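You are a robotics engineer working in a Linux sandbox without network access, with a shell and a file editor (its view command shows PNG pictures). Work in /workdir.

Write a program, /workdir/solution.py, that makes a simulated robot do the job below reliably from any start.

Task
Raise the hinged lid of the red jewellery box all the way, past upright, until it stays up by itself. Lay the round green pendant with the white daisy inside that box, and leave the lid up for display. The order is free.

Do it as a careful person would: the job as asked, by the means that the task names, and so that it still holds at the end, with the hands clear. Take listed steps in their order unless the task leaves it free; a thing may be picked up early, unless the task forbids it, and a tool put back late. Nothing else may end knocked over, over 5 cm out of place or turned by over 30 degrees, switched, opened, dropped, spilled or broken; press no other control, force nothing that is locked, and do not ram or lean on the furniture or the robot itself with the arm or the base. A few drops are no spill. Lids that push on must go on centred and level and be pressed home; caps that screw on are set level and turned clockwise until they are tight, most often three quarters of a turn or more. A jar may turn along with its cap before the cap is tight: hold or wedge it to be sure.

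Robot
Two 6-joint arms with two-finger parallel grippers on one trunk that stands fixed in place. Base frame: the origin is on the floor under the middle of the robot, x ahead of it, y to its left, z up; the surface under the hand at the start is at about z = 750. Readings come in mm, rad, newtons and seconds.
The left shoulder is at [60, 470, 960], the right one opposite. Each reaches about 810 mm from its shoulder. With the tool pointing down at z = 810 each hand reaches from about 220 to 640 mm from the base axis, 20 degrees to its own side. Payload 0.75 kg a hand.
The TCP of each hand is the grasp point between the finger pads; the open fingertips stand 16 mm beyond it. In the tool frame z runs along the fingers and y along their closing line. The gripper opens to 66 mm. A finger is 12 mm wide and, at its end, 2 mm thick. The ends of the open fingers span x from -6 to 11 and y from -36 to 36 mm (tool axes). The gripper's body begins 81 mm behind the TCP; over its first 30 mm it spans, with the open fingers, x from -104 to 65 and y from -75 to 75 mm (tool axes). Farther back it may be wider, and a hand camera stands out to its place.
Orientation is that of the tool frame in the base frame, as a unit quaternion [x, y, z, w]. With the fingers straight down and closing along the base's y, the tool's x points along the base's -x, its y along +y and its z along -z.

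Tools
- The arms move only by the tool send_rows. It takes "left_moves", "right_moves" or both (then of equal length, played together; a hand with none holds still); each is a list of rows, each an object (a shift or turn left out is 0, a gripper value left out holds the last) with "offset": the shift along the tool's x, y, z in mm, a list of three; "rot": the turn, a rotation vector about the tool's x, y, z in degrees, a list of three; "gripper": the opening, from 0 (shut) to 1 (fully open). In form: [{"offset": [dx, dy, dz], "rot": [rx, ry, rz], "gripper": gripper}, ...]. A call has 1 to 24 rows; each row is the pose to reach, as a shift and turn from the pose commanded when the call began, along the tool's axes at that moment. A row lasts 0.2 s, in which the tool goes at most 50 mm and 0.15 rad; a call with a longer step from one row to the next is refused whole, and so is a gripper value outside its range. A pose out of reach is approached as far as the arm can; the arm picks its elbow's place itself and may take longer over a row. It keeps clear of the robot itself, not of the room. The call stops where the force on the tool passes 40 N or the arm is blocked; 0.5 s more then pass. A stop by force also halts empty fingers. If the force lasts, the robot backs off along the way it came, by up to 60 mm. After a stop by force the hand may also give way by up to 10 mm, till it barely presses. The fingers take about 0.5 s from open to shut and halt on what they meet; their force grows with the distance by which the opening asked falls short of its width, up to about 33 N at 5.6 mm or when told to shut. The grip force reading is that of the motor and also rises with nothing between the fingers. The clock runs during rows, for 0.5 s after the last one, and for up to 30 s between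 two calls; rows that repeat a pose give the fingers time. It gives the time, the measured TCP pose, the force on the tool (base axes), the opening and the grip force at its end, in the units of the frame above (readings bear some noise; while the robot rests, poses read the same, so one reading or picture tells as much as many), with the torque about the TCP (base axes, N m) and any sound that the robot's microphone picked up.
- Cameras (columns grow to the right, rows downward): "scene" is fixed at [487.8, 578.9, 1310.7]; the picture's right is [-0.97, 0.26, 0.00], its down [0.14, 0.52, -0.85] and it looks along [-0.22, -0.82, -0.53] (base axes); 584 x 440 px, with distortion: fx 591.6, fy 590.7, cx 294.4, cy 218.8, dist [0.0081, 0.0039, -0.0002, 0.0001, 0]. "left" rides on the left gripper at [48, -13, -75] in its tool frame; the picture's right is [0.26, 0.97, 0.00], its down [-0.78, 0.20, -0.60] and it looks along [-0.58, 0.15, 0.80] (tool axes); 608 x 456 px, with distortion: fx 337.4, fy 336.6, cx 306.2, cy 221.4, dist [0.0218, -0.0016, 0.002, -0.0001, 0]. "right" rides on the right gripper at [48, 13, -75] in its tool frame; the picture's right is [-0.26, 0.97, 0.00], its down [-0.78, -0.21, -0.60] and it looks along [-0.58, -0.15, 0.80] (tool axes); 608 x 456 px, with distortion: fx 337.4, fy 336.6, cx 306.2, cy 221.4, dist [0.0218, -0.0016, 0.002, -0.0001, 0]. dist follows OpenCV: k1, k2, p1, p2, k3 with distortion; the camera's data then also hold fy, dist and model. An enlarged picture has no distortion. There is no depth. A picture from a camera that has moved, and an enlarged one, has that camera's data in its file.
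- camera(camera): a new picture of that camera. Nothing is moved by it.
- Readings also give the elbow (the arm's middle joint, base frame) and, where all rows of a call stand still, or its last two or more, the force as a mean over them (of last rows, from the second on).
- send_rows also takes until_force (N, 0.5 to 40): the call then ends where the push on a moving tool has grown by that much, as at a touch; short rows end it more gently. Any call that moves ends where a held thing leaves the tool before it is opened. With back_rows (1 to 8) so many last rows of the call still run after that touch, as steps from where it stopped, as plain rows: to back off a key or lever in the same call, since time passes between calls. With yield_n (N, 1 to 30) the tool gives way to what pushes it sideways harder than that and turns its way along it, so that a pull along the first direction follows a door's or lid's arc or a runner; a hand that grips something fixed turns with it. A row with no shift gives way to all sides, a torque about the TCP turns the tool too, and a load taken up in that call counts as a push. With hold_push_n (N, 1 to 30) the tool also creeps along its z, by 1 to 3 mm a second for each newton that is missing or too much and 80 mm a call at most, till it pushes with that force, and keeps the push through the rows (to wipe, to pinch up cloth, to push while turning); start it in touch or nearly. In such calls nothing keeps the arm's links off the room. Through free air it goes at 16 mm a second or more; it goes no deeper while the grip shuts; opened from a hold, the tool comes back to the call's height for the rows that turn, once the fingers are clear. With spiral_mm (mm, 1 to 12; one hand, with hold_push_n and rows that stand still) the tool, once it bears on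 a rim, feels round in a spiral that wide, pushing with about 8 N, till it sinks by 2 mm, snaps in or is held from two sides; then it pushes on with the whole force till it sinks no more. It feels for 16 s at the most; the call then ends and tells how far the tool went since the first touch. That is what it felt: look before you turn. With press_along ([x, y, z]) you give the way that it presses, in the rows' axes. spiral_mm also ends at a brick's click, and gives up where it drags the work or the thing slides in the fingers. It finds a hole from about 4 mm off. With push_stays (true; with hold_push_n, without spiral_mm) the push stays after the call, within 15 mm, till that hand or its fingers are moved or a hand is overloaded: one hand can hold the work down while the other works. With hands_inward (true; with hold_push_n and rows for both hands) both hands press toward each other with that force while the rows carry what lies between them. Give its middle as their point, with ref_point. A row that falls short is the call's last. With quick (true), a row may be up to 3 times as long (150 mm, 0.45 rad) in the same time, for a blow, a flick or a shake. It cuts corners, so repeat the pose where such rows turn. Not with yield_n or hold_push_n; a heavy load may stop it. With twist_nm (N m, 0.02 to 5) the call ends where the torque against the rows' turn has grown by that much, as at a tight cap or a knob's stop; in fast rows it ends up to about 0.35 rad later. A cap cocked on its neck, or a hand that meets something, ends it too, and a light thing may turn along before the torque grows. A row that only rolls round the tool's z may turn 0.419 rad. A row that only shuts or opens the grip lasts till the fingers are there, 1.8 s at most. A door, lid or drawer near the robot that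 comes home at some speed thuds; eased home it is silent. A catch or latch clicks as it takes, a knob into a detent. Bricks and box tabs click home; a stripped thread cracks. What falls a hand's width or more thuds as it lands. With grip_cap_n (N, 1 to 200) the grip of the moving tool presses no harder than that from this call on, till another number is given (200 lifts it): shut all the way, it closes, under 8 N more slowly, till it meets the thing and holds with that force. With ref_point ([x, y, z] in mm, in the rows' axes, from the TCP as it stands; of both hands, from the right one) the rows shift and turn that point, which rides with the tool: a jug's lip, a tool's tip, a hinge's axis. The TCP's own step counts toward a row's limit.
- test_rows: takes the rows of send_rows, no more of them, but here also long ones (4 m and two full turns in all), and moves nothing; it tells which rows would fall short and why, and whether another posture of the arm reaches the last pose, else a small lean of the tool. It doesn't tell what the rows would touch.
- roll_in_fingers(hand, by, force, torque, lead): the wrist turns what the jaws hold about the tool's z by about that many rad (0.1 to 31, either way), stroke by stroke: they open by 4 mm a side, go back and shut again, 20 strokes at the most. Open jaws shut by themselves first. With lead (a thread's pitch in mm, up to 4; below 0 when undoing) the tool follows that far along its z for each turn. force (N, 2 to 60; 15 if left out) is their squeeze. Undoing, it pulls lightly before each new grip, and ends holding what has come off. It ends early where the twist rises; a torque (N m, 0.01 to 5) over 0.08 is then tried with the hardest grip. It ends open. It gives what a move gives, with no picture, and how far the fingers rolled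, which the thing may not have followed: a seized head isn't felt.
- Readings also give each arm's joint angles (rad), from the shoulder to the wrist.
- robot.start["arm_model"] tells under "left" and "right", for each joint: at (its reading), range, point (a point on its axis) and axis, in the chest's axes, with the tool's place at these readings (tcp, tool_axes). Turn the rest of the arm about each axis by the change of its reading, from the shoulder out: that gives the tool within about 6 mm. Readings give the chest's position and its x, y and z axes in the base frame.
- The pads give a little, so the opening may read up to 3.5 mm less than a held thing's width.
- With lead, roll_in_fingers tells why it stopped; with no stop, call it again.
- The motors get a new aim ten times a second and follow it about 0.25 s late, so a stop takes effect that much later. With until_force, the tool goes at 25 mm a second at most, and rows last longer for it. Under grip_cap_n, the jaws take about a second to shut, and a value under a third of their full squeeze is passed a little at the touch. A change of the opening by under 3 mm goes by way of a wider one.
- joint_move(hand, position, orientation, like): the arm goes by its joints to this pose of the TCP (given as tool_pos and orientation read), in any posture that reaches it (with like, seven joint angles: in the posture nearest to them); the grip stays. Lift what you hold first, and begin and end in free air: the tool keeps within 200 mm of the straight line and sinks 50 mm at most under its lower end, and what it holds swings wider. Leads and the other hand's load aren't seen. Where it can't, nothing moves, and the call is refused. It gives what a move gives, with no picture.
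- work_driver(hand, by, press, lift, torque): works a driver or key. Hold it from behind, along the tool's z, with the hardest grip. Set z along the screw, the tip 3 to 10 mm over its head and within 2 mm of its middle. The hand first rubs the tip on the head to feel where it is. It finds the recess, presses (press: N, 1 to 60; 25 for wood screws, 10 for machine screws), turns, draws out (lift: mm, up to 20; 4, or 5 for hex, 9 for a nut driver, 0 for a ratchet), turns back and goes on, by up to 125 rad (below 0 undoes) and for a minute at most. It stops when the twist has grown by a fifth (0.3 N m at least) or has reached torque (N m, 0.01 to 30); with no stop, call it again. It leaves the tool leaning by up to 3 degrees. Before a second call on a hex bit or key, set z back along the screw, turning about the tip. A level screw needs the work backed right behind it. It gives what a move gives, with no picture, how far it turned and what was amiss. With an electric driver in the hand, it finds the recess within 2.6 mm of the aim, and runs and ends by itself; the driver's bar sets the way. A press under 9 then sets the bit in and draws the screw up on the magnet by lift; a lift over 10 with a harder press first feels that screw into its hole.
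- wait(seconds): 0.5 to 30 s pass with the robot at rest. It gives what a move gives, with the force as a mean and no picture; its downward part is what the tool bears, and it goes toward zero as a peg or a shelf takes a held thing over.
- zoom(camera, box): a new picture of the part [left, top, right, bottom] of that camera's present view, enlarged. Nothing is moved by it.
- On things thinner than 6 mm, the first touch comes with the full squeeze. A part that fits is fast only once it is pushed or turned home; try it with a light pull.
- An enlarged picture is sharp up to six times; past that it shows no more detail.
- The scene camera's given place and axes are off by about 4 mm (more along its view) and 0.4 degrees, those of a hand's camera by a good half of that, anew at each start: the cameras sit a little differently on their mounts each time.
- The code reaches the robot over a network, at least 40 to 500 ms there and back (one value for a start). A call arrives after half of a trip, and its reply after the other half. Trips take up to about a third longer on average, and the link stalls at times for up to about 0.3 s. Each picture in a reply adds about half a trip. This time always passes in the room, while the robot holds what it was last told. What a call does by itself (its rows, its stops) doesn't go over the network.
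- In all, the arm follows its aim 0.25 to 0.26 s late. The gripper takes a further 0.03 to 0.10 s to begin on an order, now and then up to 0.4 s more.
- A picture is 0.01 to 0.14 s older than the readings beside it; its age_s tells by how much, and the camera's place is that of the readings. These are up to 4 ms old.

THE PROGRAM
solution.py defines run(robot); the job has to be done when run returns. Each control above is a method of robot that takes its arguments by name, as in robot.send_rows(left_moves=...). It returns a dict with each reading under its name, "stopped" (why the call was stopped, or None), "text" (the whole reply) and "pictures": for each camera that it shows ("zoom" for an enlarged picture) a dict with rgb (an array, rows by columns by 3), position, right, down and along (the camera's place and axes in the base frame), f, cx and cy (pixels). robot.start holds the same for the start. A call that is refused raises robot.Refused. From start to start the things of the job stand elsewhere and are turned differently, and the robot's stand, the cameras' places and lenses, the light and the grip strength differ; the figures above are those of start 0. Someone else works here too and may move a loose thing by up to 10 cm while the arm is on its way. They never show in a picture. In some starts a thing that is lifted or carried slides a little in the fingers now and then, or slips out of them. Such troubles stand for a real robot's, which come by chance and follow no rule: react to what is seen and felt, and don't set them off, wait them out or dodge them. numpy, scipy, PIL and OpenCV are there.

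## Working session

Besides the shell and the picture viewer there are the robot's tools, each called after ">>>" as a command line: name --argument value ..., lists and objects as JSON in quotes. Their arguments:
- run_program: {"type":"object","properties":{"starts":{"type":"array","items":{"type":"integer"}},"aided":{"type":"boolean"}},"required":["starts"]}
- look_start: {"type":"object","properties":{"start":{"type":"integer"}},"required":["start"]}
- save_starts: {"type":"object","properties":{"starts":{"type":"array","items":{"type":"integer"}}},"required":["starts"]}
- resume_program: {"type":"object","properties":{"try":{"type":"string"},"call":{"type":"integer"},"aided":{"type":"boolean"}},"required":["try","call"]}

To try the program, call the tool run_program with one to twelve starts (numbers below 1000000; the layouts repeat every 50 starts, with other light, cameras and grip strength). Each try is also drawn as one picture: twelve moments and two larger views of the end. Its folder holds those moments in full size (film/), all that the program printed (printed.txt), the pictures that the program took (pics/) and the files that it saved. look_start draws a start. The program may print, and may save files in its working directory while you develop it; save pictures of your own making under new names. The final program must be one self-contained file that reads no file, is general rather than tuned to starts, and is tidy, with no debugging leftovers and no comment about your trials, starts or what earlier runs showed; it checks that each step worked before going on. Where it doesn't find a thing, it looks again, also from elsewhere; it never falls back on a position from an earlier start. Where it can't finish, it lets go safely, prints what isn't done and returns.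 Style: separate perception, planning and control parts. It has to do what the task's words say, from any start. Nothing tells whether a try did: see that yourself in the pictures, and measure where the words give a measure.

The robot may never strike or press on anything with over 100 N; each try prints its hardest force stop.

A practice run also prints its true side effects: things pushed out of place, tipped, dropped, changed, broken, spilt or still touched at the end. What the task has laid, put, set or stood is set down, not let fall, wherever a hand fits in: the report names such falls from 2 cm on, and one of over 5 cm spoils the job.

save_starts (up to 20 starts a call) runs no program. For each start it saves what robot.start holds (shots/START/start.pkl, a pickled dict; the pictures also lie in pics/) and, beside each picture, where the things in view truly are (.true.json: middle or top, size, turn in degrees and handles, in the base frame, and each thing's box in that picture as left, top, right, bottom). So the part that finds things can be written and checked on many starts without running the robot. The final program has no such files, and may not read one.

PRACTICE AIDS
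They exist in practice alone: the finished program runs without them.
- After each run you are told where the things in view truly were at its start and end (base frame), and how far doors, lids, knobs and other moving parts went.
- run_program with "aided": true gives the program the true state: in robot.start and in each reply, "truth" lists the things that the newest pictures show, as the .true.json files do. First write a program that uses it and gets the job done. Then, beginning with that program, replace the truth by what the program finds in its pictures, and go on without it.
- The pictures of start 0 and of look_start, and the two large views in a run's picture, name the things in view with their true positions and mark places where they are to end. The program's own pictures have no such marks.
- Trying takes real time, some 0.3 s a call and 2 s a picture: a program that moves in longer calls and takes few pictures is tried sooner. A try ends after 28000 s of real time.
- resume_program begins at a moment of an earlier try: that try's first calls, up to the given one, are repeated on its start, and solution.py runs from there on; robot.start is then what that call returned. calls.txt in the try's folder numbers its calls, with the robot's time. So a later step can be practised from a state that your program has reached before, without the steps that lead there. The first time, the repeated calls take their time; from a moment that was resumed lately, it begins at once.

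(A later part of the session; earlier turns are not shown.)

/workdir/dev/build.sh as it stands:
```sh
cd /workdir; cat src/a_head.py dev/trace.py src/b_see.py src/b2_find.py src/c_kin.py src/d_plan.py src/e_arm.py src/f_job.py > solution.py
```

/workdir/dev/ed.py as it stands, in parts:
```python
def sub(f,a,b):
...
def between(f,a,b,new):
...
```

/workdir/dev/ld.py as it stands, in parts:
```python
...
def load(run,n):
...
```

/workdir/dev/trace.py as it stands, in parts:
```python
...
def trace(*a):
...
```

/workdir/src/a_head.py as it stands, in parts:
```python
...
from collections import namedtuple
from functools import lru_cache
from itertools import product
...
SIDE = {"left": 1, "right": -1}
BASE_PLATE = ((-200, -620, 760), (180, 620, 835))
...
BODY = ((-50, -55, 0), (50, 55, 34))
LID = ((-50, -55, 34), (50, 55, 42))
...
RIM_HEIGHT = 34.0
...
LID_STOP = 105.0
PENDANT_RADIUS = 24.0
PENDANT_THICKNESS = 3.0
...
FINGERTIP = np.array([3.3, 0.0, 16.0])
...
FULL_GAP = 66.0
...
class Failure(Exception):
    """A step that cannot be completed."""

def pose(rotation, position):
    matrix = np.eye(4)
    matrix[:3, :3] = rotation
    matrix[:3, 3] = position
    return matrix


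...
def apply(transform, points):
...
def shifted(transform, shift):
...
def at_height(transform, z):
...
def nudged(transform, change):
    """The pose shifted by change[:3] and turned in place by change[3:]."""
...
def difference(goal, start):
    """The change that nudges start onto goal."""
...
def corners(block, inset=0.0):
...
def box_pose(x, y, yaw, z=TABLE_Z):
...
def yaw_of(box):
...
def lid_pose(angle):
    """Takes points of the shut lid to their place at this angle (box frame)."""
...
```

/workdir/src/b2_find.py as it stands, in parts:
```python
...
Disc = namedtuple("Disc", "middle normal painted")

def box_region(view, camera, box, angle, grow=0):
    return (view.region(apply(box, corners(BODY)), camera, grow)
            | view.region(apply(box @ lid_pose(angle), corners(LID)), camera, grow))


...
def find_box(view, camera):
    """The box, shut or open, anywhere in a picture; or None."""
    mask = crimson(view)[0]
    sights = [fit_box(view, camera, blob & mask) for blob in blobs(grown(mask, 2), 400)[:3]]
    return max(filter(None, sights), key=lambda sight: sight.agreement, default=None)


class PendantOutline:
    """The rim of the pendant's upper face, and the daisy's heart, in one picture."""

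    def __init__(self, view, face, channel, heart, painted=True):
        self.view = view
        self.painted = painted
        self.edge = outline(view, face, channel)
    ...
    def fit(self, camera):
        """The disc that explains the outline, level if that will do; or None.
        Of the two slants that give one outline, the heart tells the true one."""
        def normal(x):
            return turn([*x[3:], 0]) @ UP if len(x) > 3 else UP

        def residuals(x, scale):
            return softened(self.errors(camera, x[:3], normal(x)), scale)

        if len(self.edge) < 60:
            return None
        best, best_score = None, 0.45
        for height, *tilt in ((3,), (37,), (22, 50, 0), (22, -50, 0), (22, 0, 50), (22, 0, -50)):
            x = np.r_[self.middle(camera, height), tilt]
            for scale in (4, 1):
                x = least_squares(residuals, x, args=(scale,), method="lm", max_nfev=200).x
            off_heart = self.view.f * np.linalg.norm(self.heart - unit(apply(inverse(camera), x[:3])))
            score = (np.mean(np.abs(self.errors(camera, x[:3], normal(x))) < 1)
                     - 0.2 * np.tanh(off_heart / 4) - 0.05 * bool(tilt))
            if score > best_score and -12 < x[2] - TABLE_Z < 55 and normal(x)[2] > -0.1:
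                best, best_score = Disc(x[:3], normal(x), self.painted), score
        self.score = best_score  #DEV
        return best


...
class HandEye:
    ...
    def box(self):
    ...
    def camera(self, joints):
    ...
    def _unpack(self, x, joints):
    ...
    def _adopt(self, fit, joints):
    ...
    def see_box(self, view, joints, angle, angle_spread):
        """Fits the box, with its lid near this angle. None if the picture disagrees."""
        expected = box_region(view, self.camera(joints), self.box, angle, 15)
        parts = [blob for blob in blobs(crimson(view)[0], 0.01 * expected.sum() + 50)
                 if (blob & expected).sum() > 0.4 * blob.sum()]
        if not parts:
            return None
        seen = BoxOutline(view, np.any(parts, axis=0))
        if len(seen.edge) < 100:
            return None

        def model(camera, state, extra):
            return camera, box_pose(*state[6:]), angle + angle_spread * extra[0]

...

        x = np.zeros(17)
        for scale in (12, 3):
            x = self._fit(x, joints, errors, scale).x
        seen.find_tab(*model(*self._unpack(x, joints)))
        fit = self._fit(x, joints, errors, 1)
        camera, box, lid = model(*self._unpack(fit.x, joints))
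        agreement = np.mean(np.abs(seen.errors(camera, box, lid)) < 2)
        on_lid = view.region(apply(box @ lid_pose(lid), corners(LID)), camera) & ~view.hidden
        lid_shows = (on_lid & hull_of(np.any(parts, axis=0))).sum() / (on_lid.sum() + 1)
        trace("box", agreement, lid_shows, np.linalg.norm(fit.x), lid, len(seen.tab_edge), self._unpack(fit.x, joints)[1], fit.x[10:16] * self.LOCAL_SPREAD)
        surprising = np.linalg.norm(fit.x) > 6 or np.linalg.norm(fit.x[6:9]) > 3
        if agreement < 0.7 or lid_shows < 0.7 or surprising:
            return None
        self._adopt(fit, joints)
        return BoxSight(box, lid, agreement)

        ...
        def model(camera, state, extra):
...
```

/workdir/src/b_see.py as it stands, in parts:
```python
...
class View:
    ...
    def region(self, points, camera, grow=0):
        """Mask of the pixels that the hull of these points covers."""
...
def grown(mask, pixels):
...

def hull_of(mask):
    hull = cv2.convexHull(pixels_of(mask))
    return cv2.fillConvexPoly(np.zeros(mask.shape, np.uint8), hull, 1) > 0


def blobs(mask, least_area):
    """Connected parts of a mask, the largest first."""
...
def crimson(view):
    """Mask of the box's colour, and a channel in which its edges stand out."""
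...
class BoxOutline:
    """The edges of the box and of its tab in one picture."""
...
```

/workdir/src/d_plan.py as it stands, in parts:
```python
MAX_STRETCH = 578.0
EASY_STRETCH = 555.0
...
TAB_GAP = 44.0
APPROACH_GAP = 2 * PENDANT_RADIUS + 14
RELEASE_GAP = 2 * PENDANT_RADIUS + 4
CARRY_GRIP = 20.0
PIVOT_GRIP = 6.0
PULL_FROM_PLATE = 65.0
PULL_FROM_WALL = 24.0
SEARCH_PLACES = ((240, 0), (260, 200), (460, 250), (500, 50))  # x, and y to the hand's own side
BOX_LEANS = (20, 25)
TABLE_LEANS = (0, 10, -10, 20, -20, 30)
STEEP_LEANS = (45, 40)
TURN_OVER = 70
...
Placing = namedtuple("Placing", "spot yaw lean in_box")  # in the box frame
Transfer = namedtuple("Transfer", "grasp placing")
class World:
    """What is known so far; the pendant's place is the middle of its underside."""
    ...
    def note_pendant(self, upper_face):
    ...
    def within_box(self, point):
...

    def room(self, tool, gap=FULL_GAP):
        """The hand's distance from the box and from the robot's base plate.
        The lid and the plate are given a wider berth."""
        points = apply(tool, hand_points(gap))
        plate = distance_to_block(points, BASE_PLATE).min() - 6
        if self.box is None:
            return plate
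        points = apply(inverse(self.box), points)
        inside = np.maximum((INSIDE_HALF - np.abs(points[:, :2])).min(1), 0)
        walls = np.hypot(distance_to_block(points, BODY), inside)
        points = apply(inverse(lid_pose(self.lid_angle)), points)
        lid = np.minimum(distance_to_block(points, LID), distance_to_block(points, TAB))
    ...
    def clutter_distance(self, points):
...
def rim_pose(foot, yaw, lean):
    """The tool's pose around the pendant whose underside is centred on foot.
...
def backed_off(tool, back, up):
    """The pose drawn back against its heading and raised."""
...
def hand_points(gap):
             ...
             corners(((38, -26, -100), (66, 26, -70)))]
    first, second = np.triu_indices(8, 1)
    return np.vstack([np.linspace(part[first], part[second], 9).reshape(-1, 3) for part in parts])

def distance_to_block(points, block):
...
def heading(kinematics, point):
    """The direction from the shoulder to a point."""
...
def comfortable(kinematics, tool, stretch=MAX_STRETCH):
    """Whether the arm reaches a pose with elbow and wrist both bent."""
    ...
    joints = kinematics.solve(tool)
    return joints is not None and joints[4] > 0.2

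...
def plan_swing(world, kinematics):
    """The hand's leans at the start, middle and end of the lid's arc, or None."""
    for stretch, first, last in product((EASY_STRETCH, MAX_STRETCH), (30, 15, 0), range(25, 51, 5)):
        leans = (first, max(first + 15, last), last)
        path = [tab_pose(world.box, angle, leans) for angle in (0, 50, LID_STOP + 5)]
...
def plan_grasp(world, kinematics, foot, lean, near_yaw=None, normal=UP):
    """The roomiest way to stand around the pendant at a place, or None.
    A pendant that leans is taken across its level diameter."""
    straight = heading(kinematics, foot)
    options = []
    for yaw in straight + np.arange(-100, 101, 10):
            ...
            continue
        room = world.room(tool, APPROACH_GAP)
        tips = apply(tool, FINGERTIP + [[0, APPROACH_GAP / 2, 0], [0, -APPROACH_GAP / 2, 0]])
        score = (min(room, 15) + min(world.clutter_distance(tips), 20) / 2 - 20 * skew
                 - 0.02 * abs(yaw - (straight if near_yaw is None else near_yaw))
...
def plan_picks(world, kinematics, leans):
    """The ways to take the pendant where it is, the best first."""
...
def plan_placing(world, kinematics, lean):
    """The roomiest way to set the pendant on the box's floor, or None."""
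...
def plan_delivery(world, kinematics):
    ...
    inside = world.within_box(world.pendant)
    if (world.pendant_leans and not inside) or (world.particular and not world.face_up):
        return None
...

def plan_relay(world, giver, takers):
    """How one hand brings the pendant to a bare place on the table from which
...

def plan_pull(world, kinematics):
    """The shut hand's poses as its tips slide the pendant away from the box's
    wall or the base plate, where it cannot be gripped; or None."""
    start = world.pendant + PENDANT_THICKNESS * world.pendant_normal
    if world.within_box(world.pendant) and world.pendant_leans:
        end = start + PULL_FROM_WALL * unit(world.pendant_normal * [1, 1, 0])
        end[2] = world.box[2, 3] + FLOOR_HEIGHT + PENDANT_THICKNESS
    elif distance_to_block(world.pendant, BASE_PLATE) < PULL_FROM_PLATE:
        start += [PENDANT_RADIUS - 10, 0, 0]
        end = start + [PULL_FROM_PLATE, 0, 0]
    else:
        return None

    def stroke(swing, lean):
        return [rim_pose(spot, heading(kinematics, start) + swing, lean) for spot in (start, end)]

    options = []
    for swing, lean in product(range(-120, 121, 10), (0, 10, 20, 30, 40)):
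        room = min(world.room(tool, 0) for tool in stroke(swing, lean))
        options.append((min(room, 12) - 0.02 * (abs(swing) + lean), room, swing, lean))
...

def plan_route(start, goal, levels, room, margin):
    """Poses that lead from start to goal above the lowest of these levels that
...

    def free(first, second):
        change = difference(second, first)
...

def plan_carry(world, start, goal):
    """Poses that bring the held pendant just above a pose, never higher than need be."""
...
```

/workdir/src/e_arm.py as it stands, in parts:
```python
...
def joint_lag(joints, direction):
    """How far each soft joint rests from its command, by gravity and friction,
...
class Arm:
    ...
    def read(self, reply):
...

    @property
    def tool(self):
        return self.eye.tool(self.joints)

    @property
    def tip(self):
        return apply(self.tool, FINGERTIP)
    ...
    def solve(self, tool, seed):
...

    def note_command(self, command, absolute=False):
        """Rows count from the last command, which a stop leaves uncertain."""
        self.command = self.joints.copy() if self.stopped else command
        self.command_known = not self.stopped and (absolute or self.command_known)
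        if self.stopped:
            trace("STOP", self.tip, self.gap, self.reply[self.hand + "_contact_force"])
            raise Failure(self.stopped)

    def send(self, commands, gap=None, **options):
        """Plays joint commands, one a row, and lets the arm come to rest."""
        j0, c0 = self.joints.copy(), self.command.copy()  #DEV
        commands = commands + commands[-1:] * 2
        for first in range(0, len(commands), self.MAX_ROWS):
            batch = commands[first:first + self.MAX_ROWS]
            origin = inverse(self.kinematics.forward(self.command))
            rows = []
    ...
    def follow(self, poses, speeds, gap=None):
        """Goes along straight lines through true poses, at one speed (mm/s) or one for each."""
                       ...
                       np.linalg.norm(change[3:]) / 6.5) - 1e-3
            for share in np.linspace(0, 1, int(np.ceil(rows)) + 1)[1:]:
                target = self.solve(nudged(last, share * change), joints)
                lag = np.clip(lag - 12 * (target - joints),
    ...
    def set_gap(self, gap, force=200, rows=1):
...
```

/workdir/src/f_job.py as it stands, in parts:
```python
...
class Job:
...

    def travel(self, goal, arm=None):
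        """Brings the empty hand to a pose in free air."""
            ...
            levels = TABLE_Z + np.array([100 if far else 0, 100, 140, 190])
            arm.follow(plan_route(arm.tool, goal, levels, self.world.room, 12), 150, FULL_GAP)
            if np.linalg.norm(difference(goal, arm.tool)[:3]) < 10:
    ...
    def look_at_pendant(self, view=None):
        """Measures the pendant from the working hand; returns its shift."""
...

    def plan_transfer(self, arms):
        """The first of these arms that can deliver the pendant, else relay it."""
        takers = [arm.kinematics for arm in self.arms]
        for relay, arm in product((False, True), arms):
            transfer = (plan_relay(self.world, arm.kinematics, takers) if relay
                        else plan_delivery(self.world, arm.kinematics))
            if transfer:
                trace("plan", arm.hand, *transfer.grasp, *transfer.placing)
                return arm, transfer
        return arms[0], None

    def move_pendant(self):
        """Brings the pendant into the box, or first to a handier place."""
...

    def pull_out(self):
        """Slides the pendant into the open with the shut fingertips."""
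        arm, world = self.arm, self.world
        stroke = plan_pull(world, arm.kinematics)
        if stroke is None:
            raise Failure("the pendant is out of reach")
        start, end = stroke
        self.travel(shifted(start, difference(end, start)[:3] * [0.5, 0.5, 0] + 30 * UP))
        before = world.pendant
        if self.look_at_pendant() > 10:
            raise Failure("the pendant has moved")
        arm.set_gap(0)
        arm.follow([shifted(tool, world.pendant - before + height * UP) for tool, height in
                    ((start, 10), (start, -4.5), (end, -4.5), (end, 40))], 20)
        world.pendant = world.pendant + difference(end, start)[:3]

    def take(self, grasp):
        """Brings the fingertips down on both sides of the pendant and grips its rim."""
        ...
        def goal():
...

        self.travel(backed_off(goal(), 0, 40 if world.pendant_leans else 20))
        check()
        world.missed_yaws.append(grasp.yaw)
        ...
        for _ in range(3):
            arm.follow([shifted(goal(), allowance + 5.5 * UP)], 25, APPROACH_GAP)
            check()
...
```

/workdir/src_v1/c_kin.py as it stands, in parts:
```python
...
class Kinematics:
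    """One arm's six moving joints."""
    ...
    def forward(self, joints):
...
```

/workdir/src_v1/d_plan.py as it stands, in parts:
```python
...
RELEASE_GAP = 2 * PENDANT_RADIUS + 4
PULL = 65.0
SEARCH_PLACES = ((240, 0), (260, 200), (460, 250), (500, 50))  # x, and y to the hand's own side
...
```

View /workdir/runs/016_start4/film.png

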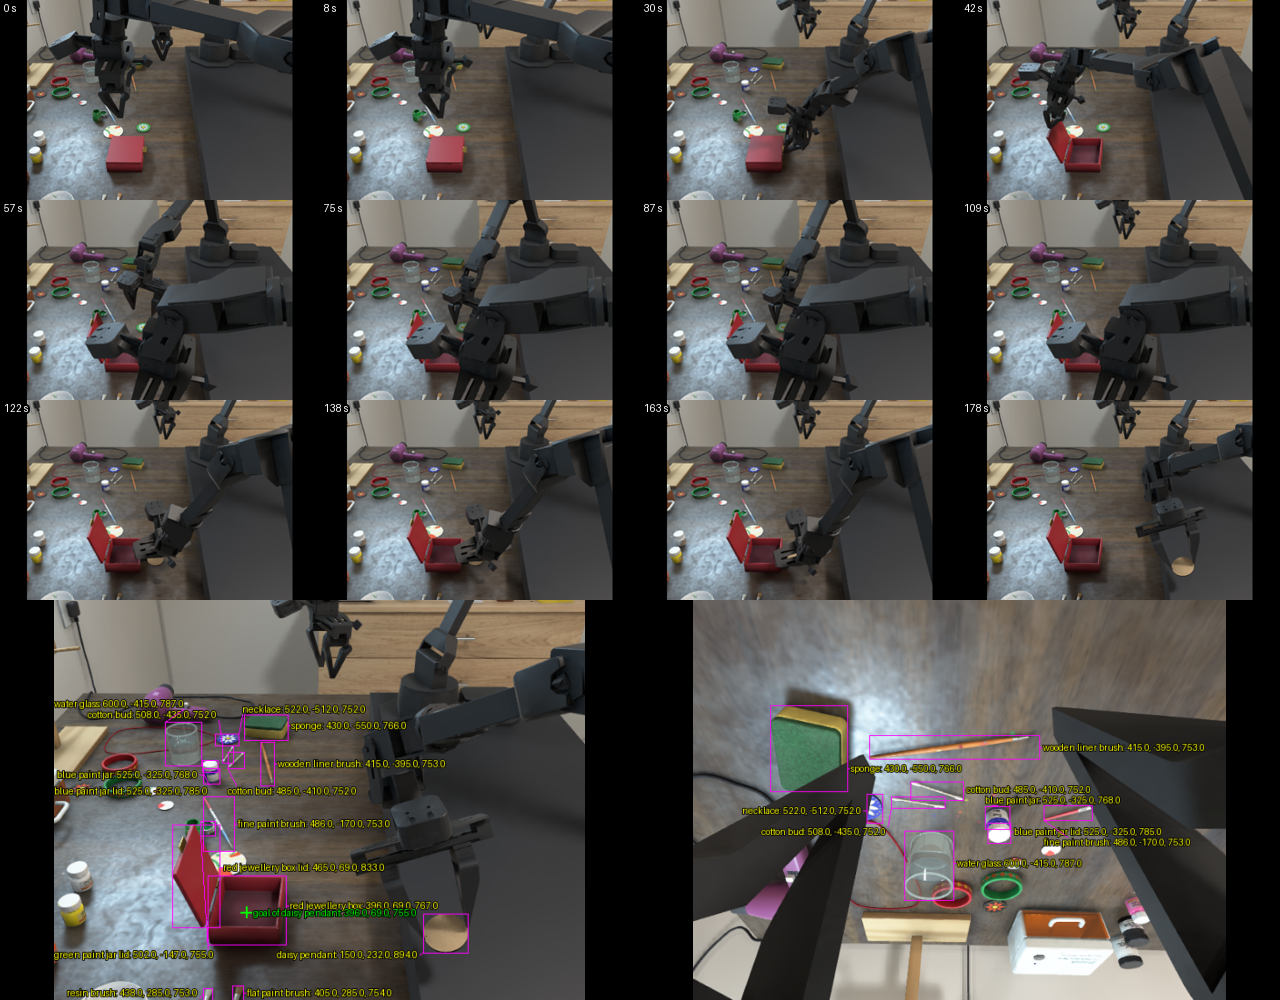

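```bash
cd /workdir && python3 - <<'EOF'
exec(open('dev/ed.py').read())
f='b2_find.py'
sub(f,'''        for height, *tilt in ((3,), (37,), (22, 50, 0), (22, -50, 0), (22, 0, 50), (22, 0, -50)):
''','''        level = [(PENDANT_THICKNESS,), (RIM_HEIGHT + PENDANT_THICKNESS,)]
        leaning = [(22, 50, 0), (22, -50, 0), (22, 0, 50), (22, 0, -50)]
        for height, *tilt in level + leaning if self.painted else level:
''')
between(f,'''        expected = box_region(view, self.camera(joints), self.box, angle, 15)''','''        def model(camera, state, extra):
            return camera, box_pose''','''        mask = crimson(view)[0]
        expected = box_region(view, self.camera(joints), self.box, angle, 15)
        parts = [blob for blob in blobs(mask, 0.01 * expected.sum() + 50)
                 if (blob & expected).sum() > 0.4 * blob.sum()]
        if not parts:
            return None
        seen = BoxOutline(view, np.any(parts, axis=0))
        if len(seen.edge) < 100:
            return None

''')
between(f,'''        on_lid = view.region(''','''        self._adopt(fit, joints)
        return BoxSight''','''        lid_shows = share(hull_of(np.any(parts, axis=0)), lid_region(view, camera, box, lid) & ~view.hidden)
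        lid_is_higher = share(mask, lid_region(view, camera, box, LID_STOP) & ~view.hidden
                              & ~box_region(view, camera, box, lid, 8))
        trace("box", agreement, lid_shows, lid_is_higher, np.linalg.norm(fit.x), lid, len(seen.tab_edge), self._unpack(fit.x, joints)[1], fit.x[10:16] * self.LOCAL_SPREAD)
        plausible = (np.linalg.norm(fit.x) < 6 and np.linalg.norm(fit.x[6:9]) < 3
                     and -4 < lid < LID_STOP + 5)
        if agreement < 0.7 or lid_shows < 0.7 or lid_is_higher > 0.6 or not plausible:
            return None
''')
sub(f,'''def box_region(view, camera, box, angle, grow=0):
    return (view.region(apply(box, corners(BODY)), camera, grow)
            | view.region(apply(box @ lid_pose(angle), corners(LID)), camera, grow))
''','''def lid_region(view, camera, box, angle):
    return view.region(apply(box @ lid_pose(angle), corners(LID)), camera)


def box_region(view, camera, box, angle, grow=0):
    body = view.region(apply(box, corners(BODY)), camera)
    return grown(body | lid_region(view, camera, box, angle), grow)
''')
sub('b_see.py','def hull_of','''def share(mask, region):
    """The share of a region that a mask covers; next to none of a tiny region."""
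    return (mask & region).sum() / (region.sum() + 20)


def hull_of''')
f='d_plan.py'
sub(f,'joints[4] > 0.2','joints[4] * np.cos(joints[3]) > 0.2')
between(f,'def plan_pull','def plan_route','''def plan_pull(world, kinematics):
    """The shut hand's pose with its tips on the front of a pendant that lies
    too near the base plate to be gripped, or None."""
    if distance_to_block(world.pendant, BASE_PLATE) > PULL:
        return None
    spot = world.pendant + [PENDANT_RADIUS - 10, 0, PENDANT_THICKNESS]
    straight = heading(kinematics, spot)
    options = []
    for swing, lean in product(range(-120, 121, 10), (10, 20, 30, 40)):
        room = world.room(rim_pose(spot, straight + swing, lean), 0)
        options.append((min(room, 12) - 0.02 * (abs(swing) + lean), room, swing, lean))
    for _, room, swing, lean in sorted(options, reverse=True):
        tool = rim_pose(spot, straight + swing, lean)
        if room > -3 and all(comfortable(kinematics, shifted(tool, [x, 0, 0])) for x in (0, PULL)):
            return tool
    return None


''')
sub(f,'PULL_FROM_PLATE = 65.0\nPULL_FROM_WALL = 24.0','PULL = 65.0')
sub(f,'''    def room(self''','''    def approach_gap(self, foot):
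        """How wide the fingers open to stand around the pendant at a place."""
        return 2 * PENDANT_RADIUS + (7 if self.within_box(foot) else 14)

    def room(self''')
sub(f,'APPROACH_GAP = 2 * PENDANT_RADIUS + 14\n','')
sub(f,'''        room = world.room(tool, APPROACH_GAP)
        tips = apply(tool, FINGERTIP + [[0, APPROACH_GAP / 2, 0], [0, -APPROACH_GAP / 2, 0]])
''','''        room = world.room(tool, gap)
        tips = apply(tool, FINGERTIP + [[0, gap / 2, 0], [0, -gap / 2, 0]])
''')
sub(f,'''    straight = heading(kinematics, foot)
''','''    straight, gap = heading(kinematics, foot), world.approach_gap(foot)
''')
between(f,'def plan_relay','def plan_pull','''def bare_spots(world):
    """Places on the table (box frame), those near the pendant and clear of clutter first."""
    def cost(spot):
        place = apply(world.box, spot)
        return np.linalg.norm(place - world.pendant) - 10 * min(world.clutter_distance(place), 55)

    spots = np.mgrid[-230:-20:15, -270:271:15, 0:1].reshape(3, -1).T
    return sorted(spots[(distance_to_block(spots, BODY) > 2 * PENDANT_RADIUS)
                        & (distance_to_block(apply(world.box, spots), BASE_PLATE) > 90)], key=cost)


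def plan_table_placing(world, kinematics, grasp, lean, suits=lambda place: True):
    """The transfer that sets the pendant on the first bare place that suits, or None."""
    for spot in bare_spots(world):
        place = apply(world.box, spot)
        release = plan_grasp(world, kinematics, place, lean, grasp.yaw)
        if release and release.room > 10 and suits(place):
            return Transfer(grasp, Placing(spot, release.yaw - yaw_of(world.box), lean, False))
    return None


def plan_turn_over(world, kinematics):
    """How one hand stands a face-down pendant on its edge, to tip it face up; or None."""
    grasps = plan_picks(world, kinematics, STEEP_LEANS) if world.needs_turning else []
    return first(plan_table_placing(world, kinematics, grasp, grasp.lean - TURN_OVER)
                 for grasp in grasps)


def plan_relay(world, giver, takers):
    """How one hand brings the pendant to a place from which a hand can go on, or None."""
    if world.needs_turning:
        ways = list(product(takers, STEEP_LEANS))
    else:
        ways = first([(taker, lean) for taker in takers if plan_placing(world, taker, lean)]
                     for lean in BOX_LEANS)

    def handy(place):
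        around = place + [[12, 12, 0], [12, -12, 0], [-12, 12, 0], [-12, -12, 0]]
        return any(all(plan_grasp(world, taker, foot, lean) for foot in around)
                   for taker, lean in ways)

    return ways and first(plan_table_placing(world, giver, grasp, grasp.lean, handy)
                          for grasp in plan_picks(world, giver, TABLE_LEANS))


''')
between(f,'    def free(first, second):','def plan_carry','''    def free(one, other):
        change = difference(other, one)
        return all(room(nudged(one, part * change)) >= needed for part in np.linspace(0, 1, 25))

    for level in levels:
        up, down = (at_height(tool, max(level, tool[2, 3])) for tool in (start, goal))
        for middle in (down, pose(up[:3, :3], down[:3, 3]), pose(down[:3, :3], up[:3, 3])):
            if free(up, middle) and free(middle, down):
                return [up, middle, down, goal]
    return [up, down, goal]


''')
sub('a_head.py','def pose(rotation','''def first(options):
    """The first option that is something, or None."""
    return next(filter(None, options), None)


def pose(rotation''')
sub(f,'''    first, second = np.triu_indices(8, 1)
    return np.vstack([np.linspace(part[first], part[second], 9)''','''    one, other = np.triu_indices(8, 1)
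    return np.vstack([np.linspace(part[one], part[other], 9)''')
sub(f,'''    for stretch, first, last in product((EASY_STRETCH, MAX_STRETCH), (30, 15, 0), range(25, 51, 5)):
        leans = (first, max(first + 15, last), last)''','''    for stretch, shut, up in product((EASY_STRETCH, MAX_STRETCH), (30, 15, 0), range(25, 51, 5)):
        leans = (shut, max(shut + 15, up), up)''')
f='e_arm.py'
sub(f,'''        for first in range(0, len(commands), self.MAX_ROWS):
            batch = commands[first:first + self.MAX_ROWS]''','''        for index in range(0, len(commands), self.MAX_ROWS):
            batch = commands[index:index + self.MAX_ROWS]''')
sub(f,'''            for share in np.linspace(0, 1, int(np.ceil(rows)) + 1)[1:]:
                target = self.solve(nudged(last, share * change), joints)''','''            for part in np.linspace(0, 1, int(np.ceil(rows)) + 1)[1:]:
                target = self.solve(nudged(last, part * change), joints)''')
between(f,'    def note_command','    def send','''    def note_command(self, command, absolute=False):
        """Rows count from the last command, which a stop or a shortfall leaves uncertain."""
        expected = self.kinematics.forward(command + joint_lag(command, 0))
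        miss = difference(expected, self.kinematics.forward(self.joints))
        problem = self.stopped
        if np.linalg.norm(miss[:3]) > 30 or np.linalg.norm(miss[3:]) > 6:
            problem = problem or f"the {self.hand} hand fell short of its way"
        self.command = self.joints.copy() if problem else command
        self.command_known = not problem and (absolute or self.command_known)
        if problem:
            trace("STOP", self.tip, self.gap, self.reply[self.hand + "_contact_force"], miss, self.stopped or self.reply["text"][:400].replace("\\n", " "))
            raise Failure(problem)

''')
f='f_job.py'
between(f,'    def pull_out','    def take','''    def pull_out(self):
        """Slides the pendant away from the base plate with the shut fingertips."""
        arm, world = self.arm, self.world
        press = plan_pull(world, arm.kinematics)
        if press is None:
            raise Failure("the pendant is out of reach")
        self.travel(shifted(press, [35, 0, 25]))
        before = world.pendant
        if self.look_at_pendant() > 10:
            raise Failure("the pendant has moved")
        press = shifted(press, world.pendant - before)
        arm.set_gap(0)
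        arm.follow([shifted(press, shift) for shift in
                    ([0, 0, 5], [0, 0, -4.5], [PULL, 0, -4.5], [PULL, 0, 25])], 20)
        world.pendant = world.pendant + [PULL, 0, 0]

''')
sub(f,'25, APPROACH_GAP)','25, gap)')
sub(f,'''        self.travel(backed_off(goal(), 0, 40 if world.pendant_leans else 20))
''','''        gap = world.approach_gap(world.pendant)
        self.travel(backed_off(goal(), 0, 40 if world.pendant_leans else 20), gap=gap)
''')
sub(f,'def travel(self, goal, arm=None):','def travel(self, goal, arm=None, gap=FULL_GAP):')
sub(f,'150, FULL_GAP)','150, gap)')
between(f,'    def plan_transfer','    def move_pendant','''    def plan_transfer(self, arms):
        """The first of these arms that can deliver the pendant, else turn it, else relay it."""
        relay = partial(plan_relay, takers=[arm.kinematics for arm in self.arms])
        for plan, arm in product((plan_delivery, plan_turn_over, relay), arms):
            transfer = plan(self.world, arm.kinematics)
            if transfer:
                trace("plan", arm.hand, *transfer.grasp, *transfer.placing)
                return arm, transfer
        return arms[0], None

''')
sub('a_head.py','import lru_cache','import lru_cache, partial')
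sub('d_plan.py','(world.particular and not world.face_up):','world.needs_turning:')
sub('d_plan.py','''    @property
    def pendant_is_laid''','''    @property
    def needs_turning(self):
        return self.particular and not self.face_up

    @property
    def pendant_is_laid''')
EOF
sh dev/build.sh; cat > dev/pl.py <<'EOF'
exec(open('dev/ld.py').read())
import json,time
st=pickle.load(open(f'shots/0/start.pkl','rb'));K={h:Kinematics(st,h) for h in SIDE}
def plan(w):
    t=time.time()
    order=sorted(K,key=lambda h:np.linalg.norm(K[h].shoulder-w.pendant))
    for (n,f),h in product((('D',plan_delivery),('T',plan_turn_over),('R',partial(plan_relay,takers=list(K.values())))),order):
        p=f(w,K[h])
        if p: return f'{n}{h[0]} y{p.grasp.yaw:.0f} l{p.grasp.lean} r{p.grasp.room:.0f}>{"" if n=="D" else apply(w.box,p.placing.spot)[:2].astype(int)}y{p.placing.yaw:.0f} l{p.placing.lean}'+(' %.0fs'%(time.time()-t) if time.time()-t>1.5 else '')
    return '-- %.0fs'%(time.time()-t)
if len(sys.argv)==1:
  for s in range(40):
    T={t['name']:t for c in('left','right','scene') for t in json.load(open(f'shots/{s}/pics/000_{c}.true.json'))['things']}
    w=World();w.box=box_pose(*T['red jewellery box']['centre'][:2],0);w.pendant=np.r_[T['daisy pendant']['centre'][:2],750]
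    h=min(K,key=lambda h:np.linalg.norm(K[h].shoulder-w.box[:3,3]));sw=plan_swing(w,K[h])
    w.lid_angle=104
    print(s,w.box[:2,3],h[0],sw,plan(w),end='\n' if s%2 else ' | ')
else:
  for b in ((395,18),(395,68),(395,118),(445,18),(445,68),(445,118),(495,68),(495,-28),(495,18),(495,118)):
    print(b)
    for name,p,n,up in [('in-lean y%d'%y,(-30,y,23),(.68,0,.73),1) for y in (0,8,-12)]+[('in-steep',(-33,3,28),(.93,0,.36),1),('out-steep',(-57,3,24),(-.95,0,.3),1),('rim',(-46,0,37),(0,0,1),1),('near',(-76,0,3),(0,0,1),1),('down out',(-90,8,3),(0,0,1),0),('down in',(-4,9,8),(0,0,1),0),('down in2',(-4,-9,8),(0,0,1),0)]:
        w=World();w.box=box_pose(*b,0);w.lid_angle=105;w.note_pendant(Disc(apply(w.box,p),np.array(n,float),up))
        print('  ',name,plan(w),end=' |')
    print()
EOF
python3 dev/pl.py; python3 dev/pl.py odd
```

```text
0 [440.  20.] l (30, 50, 50) Dr y79 l20 r31>y40 l20 | 1 [440.  70.] l (30, 45, 35) Rr y42 l0 r35>[390 -65]y41 l0
2 [390.  70.] l (30, 45, 25) Dr y74 l20 r52>y40 l20 | 3 [490. -30.] r (30, 50, 50) Dr y54 l20 r35>y40 l20
4 [390.  70.] l (30, 45, 25) Dr y54 l20 r36>y40 l20 | 5 [440.  20.] l (30, 50, 50) Dr y132 l20 r20>y40 l20
6 [440.  20.] l (30, 50, 50) Dr y109 l20 r18>y40 l20 | 7 [440.  20.] l (30, 50, 50) Dr y41 l20 r50>y40 l20
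8 [390.  20.] l (30, 45, 35) Dr y49 l20 r41>y40 l20 | 9 [440. 120.] l (30, 45, 25) Dl y-66 l20 r22>y-40 l20
10 [440.  20.] l (30, 50, 50) Dr y122 l20 r21>y40 l20 | 11 [390.  70.] l (30, 45, 25) Dr y46 l20 r47>y40 l20
12 [390.  70.] l (30, 45, 25) Dr y56 l20 r33>y40 l20 | 13 [490.  70.] l (30, 45, 45) Dl y-68 l25 r29>y-30 l25
14 [390.  70.] l (30, 45, 25) Dr y51 l20 r45>y40 l20 | 15 [390. 120.] l (30, 45, 25) Dl y-172 l20 r19>y-40 l20
16 [390. 120.] l (30, 45, 25) Dl y-160 l20 r16>y-40 l20 | 17 [440. 120.] l (30, 45, 25) Dl y-79 l20 r16>y-40 l20
18 [390.  70.] l (30, 45, 25) Dr y152 l20 r18>y40 l20 | 19 [390. 120.] l (30, 45, 25) Dl y-132 l25 r14>y-30 l25
20 [390. 120.] l (30, 45, 25) Dl y-138 l20 r20>y-40 l20 | 21 [390.  70.] l (30, 45, 25) Dr y118 l20 r18>y40 l20
22 [390.  20.] l (30, 45, 35) Dr y131 l20 r16>y40 l20 | 23 [390.  70.] l (30, 45, 25) Dr y159 l20 r16>y40 l20
24 [490.  70.] l (30, 45, 45) Rr y52 l0 r44>[ 305 -110]y56 l0 | 25 [390.  20.] l (30, 45, 35) Dr y89 l20 r24>y40 l20
26 [440.  70.] l (30, 45, 35) Rr y36 l0 r72>[360 -80]y32 l0 | 27 [390. 120.] l (30, 45, 25) Dl y-80 l25 r17>y-30 l25
28 [390.  70.] l (30, 45, 25) Dr y53 l20 r42>y40 l20 | 29 [440.  20.] l (30, 50, 50) Dr y137 l20 r23>y40 l20
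30 [440.  70.] l (30, 45, 35) Dl y-63 l20 r33>y-40 l20 | 31 [390.  70.] l (30, 45, 25) Dr y56 l20 r30>y40 l20
32 [390.  20.] l (30, 45, 35) Dr y161 l20 r8>y40 l20 | 33 [440.  20.] l (30, 50, 50) Dr y59 l20 r34>y40 l20
34 [390.  70.] l (30, 45, 25) Dr y126 l20 r17>y40 l20 | 35 [490.  70.] l (30, 45, 45) Dl y-65 l20 r24>y-40 l20
36 [390.  70.] l (30, 45, 25) Dr y45 l20 r36>y40 l20 | 37 [490.  70.] l (30, 45, 45) Dl y-65 l20 r30>y-40 l20
38 [390.  70.] l (30, 45, 25) Dr y125 l20 r21>y40 l20 | 39 [440. 120.] l (30, 45, 25) Dl y-143 l25 r15>y-30 l25
(395, 18)
   in-lean y0 -- 0s |   in-lean y8 -- 0s |   in-lean y-12 -- 0s |   in-steep -- 0s |   out-steep -- 0s |   rim Dl y-57 l20 r18>y-40 l20 |   near Dl y-0 l20 r19>y-40 l20 |   down out Tl y39 l40 r7>[285  48]y-102 l-30 |   down in Rl y-133 l0 r2>[360 123]y-119 l0 |   down in2 Rl y-134 l0 r2>[360 123]y-119 l0 |
(395, 68)
   in-lean y0 -- 0s |   in-lean y8 -- 0s |   in-lean y-12 -- 0s |   in-steep -- 0s |   out-steep -- 0s |   rim Dl y-54 l20 r17>y-40 l20 |   near Dl y-7 l20 r15>y-40 l20 |   down out Tl y42 l40 r7>[285  83]y-100 l-30 |   down in -- 0s |   down in2 -- 0s |
(395, 118)
   in-lean y0 -- 0s |   in-lean y8 -- 0s |   in-lean y-12 -- 0s |   in-steep Dl y1 l10 r2>y-40 l20 |   out-steep -- 0s |   rim Dl y-51 l20 r16>y-40 l20 |   near Dl y-4 l20 r17>y-40 l20 |   down out Tl y35 l40 r7>[285 133]y-96 l-30 |   down in Rl y-136 l0 r2>[360 223]y-119 l0 |   down in2 -- 0s |
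(445, 18)
   in-lean y0 -- 0s |   in-lean y8 -- 0s |   in-lean y-12 -- 0s |   in-steep -- 0s |   out-steep -- 0s |   rim Dl y-53 l20 r17>y-40 l20 |   near Dl y-6 l20 r16>y-40 l20 |   down out Tl y-16 l40 r23>[335  33]y-128 l-30 |   down in -- 0s |   down in2 -- 0s |
(445, 68)
   in-lean y0 -- 0s |   in-lean y8 -- 0s |   in-lean y-12 -- 0s |   in-steep Dl y2 l20 r2>y-40 l20 |   out-steep -- 0s |   rim Dl y-50 l20 r15>y-40 l20 |   near Dl y-2 l20 r18>y-40 l20 |   down out Tl y-3 l40 r31>[335  83]y-105 l-30 |   down in Rl y-136 l0 r2>[410 173]y-110 l0 |   down in2 Rl y-137 l0 r2>[335  53]y-137 l0 |
(445, 118)
   in-lean y0 -- 0s |   in-lean y8 -- 0s |   in-lean y-12 -- 0s |   in-steep -- 0s |   out-steep -- 0s |   rim Dl y-56 l20 r18>y-40 l20 |   near Dl y1 l20 r18>y-40 l20 |   down out Tl y1 l40 r32>[335 133]y-101 l-30 |   down in -- 0s |   down in2 Rl y-133 l0 r2>[410  13]y-123 l0 |
(495, 68)
   in-lean y0 -- 0s |   in-lean y8 -- 0s |   in-lean y-12 -- 0s |   in-steep -- 0s |   out-steep -- 0s |   rim Dl y-56 l20 r18>y-40 l20 |   near Dl y2 l20 r18>y-40 l20 |   down out Tl y1 l40 r32>[385  83]y-110 l-30 |   down in -- 0s |   down in2 -- 0s |
(495, -28)
   in-lean y0 -- 0s |   in-lean y8 -- 0s |   in-lean y-12 -- 0s |   in-steep -- 0s |   out-steep -- 0s |   rim Dr y59 l20 r19>y40 l20 |   near Dr y1 l20 r19>y40 l20 |   down out Tr y13 l40 r26>[385 -13]y145 l-30 |   down in -- 0s |   down in2 -- 0s |
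(495, 18)
   in-lean y0 -- 0s |   in-lean y8 -- 0s |   in-lean y-12 -- 0s |   in-steep -- 0s |   out-steep Rl y-0 l20 r2>[385  18]y-4 l20 |   rim Dl y-49 l20 r15>y-40 l20 |   near Dl y-2 l20 r18>y-40 l20 |   down out Tl y-12 l40 r26>[385  33]y-133 l-30 |   down in -- 0s |   down in2 -- 0s |
(495, 118)
   in-lean y0 -- 0s |   in-lean y8 -- 0s |   in-lean y-12 -- 0s |   in-steep Dl y-1 l10 r2>y-40 l20 |   out-steep -- 0s |   rim Dl y-52 l20 r16>y-40 l20 |   near Dl y-4 l20 r17>y-40 l20 |   down out Tl y5 l40 r30>[385 133]y-106 l-30 |   down in -- 0s |   down in2 -- 0s |
```

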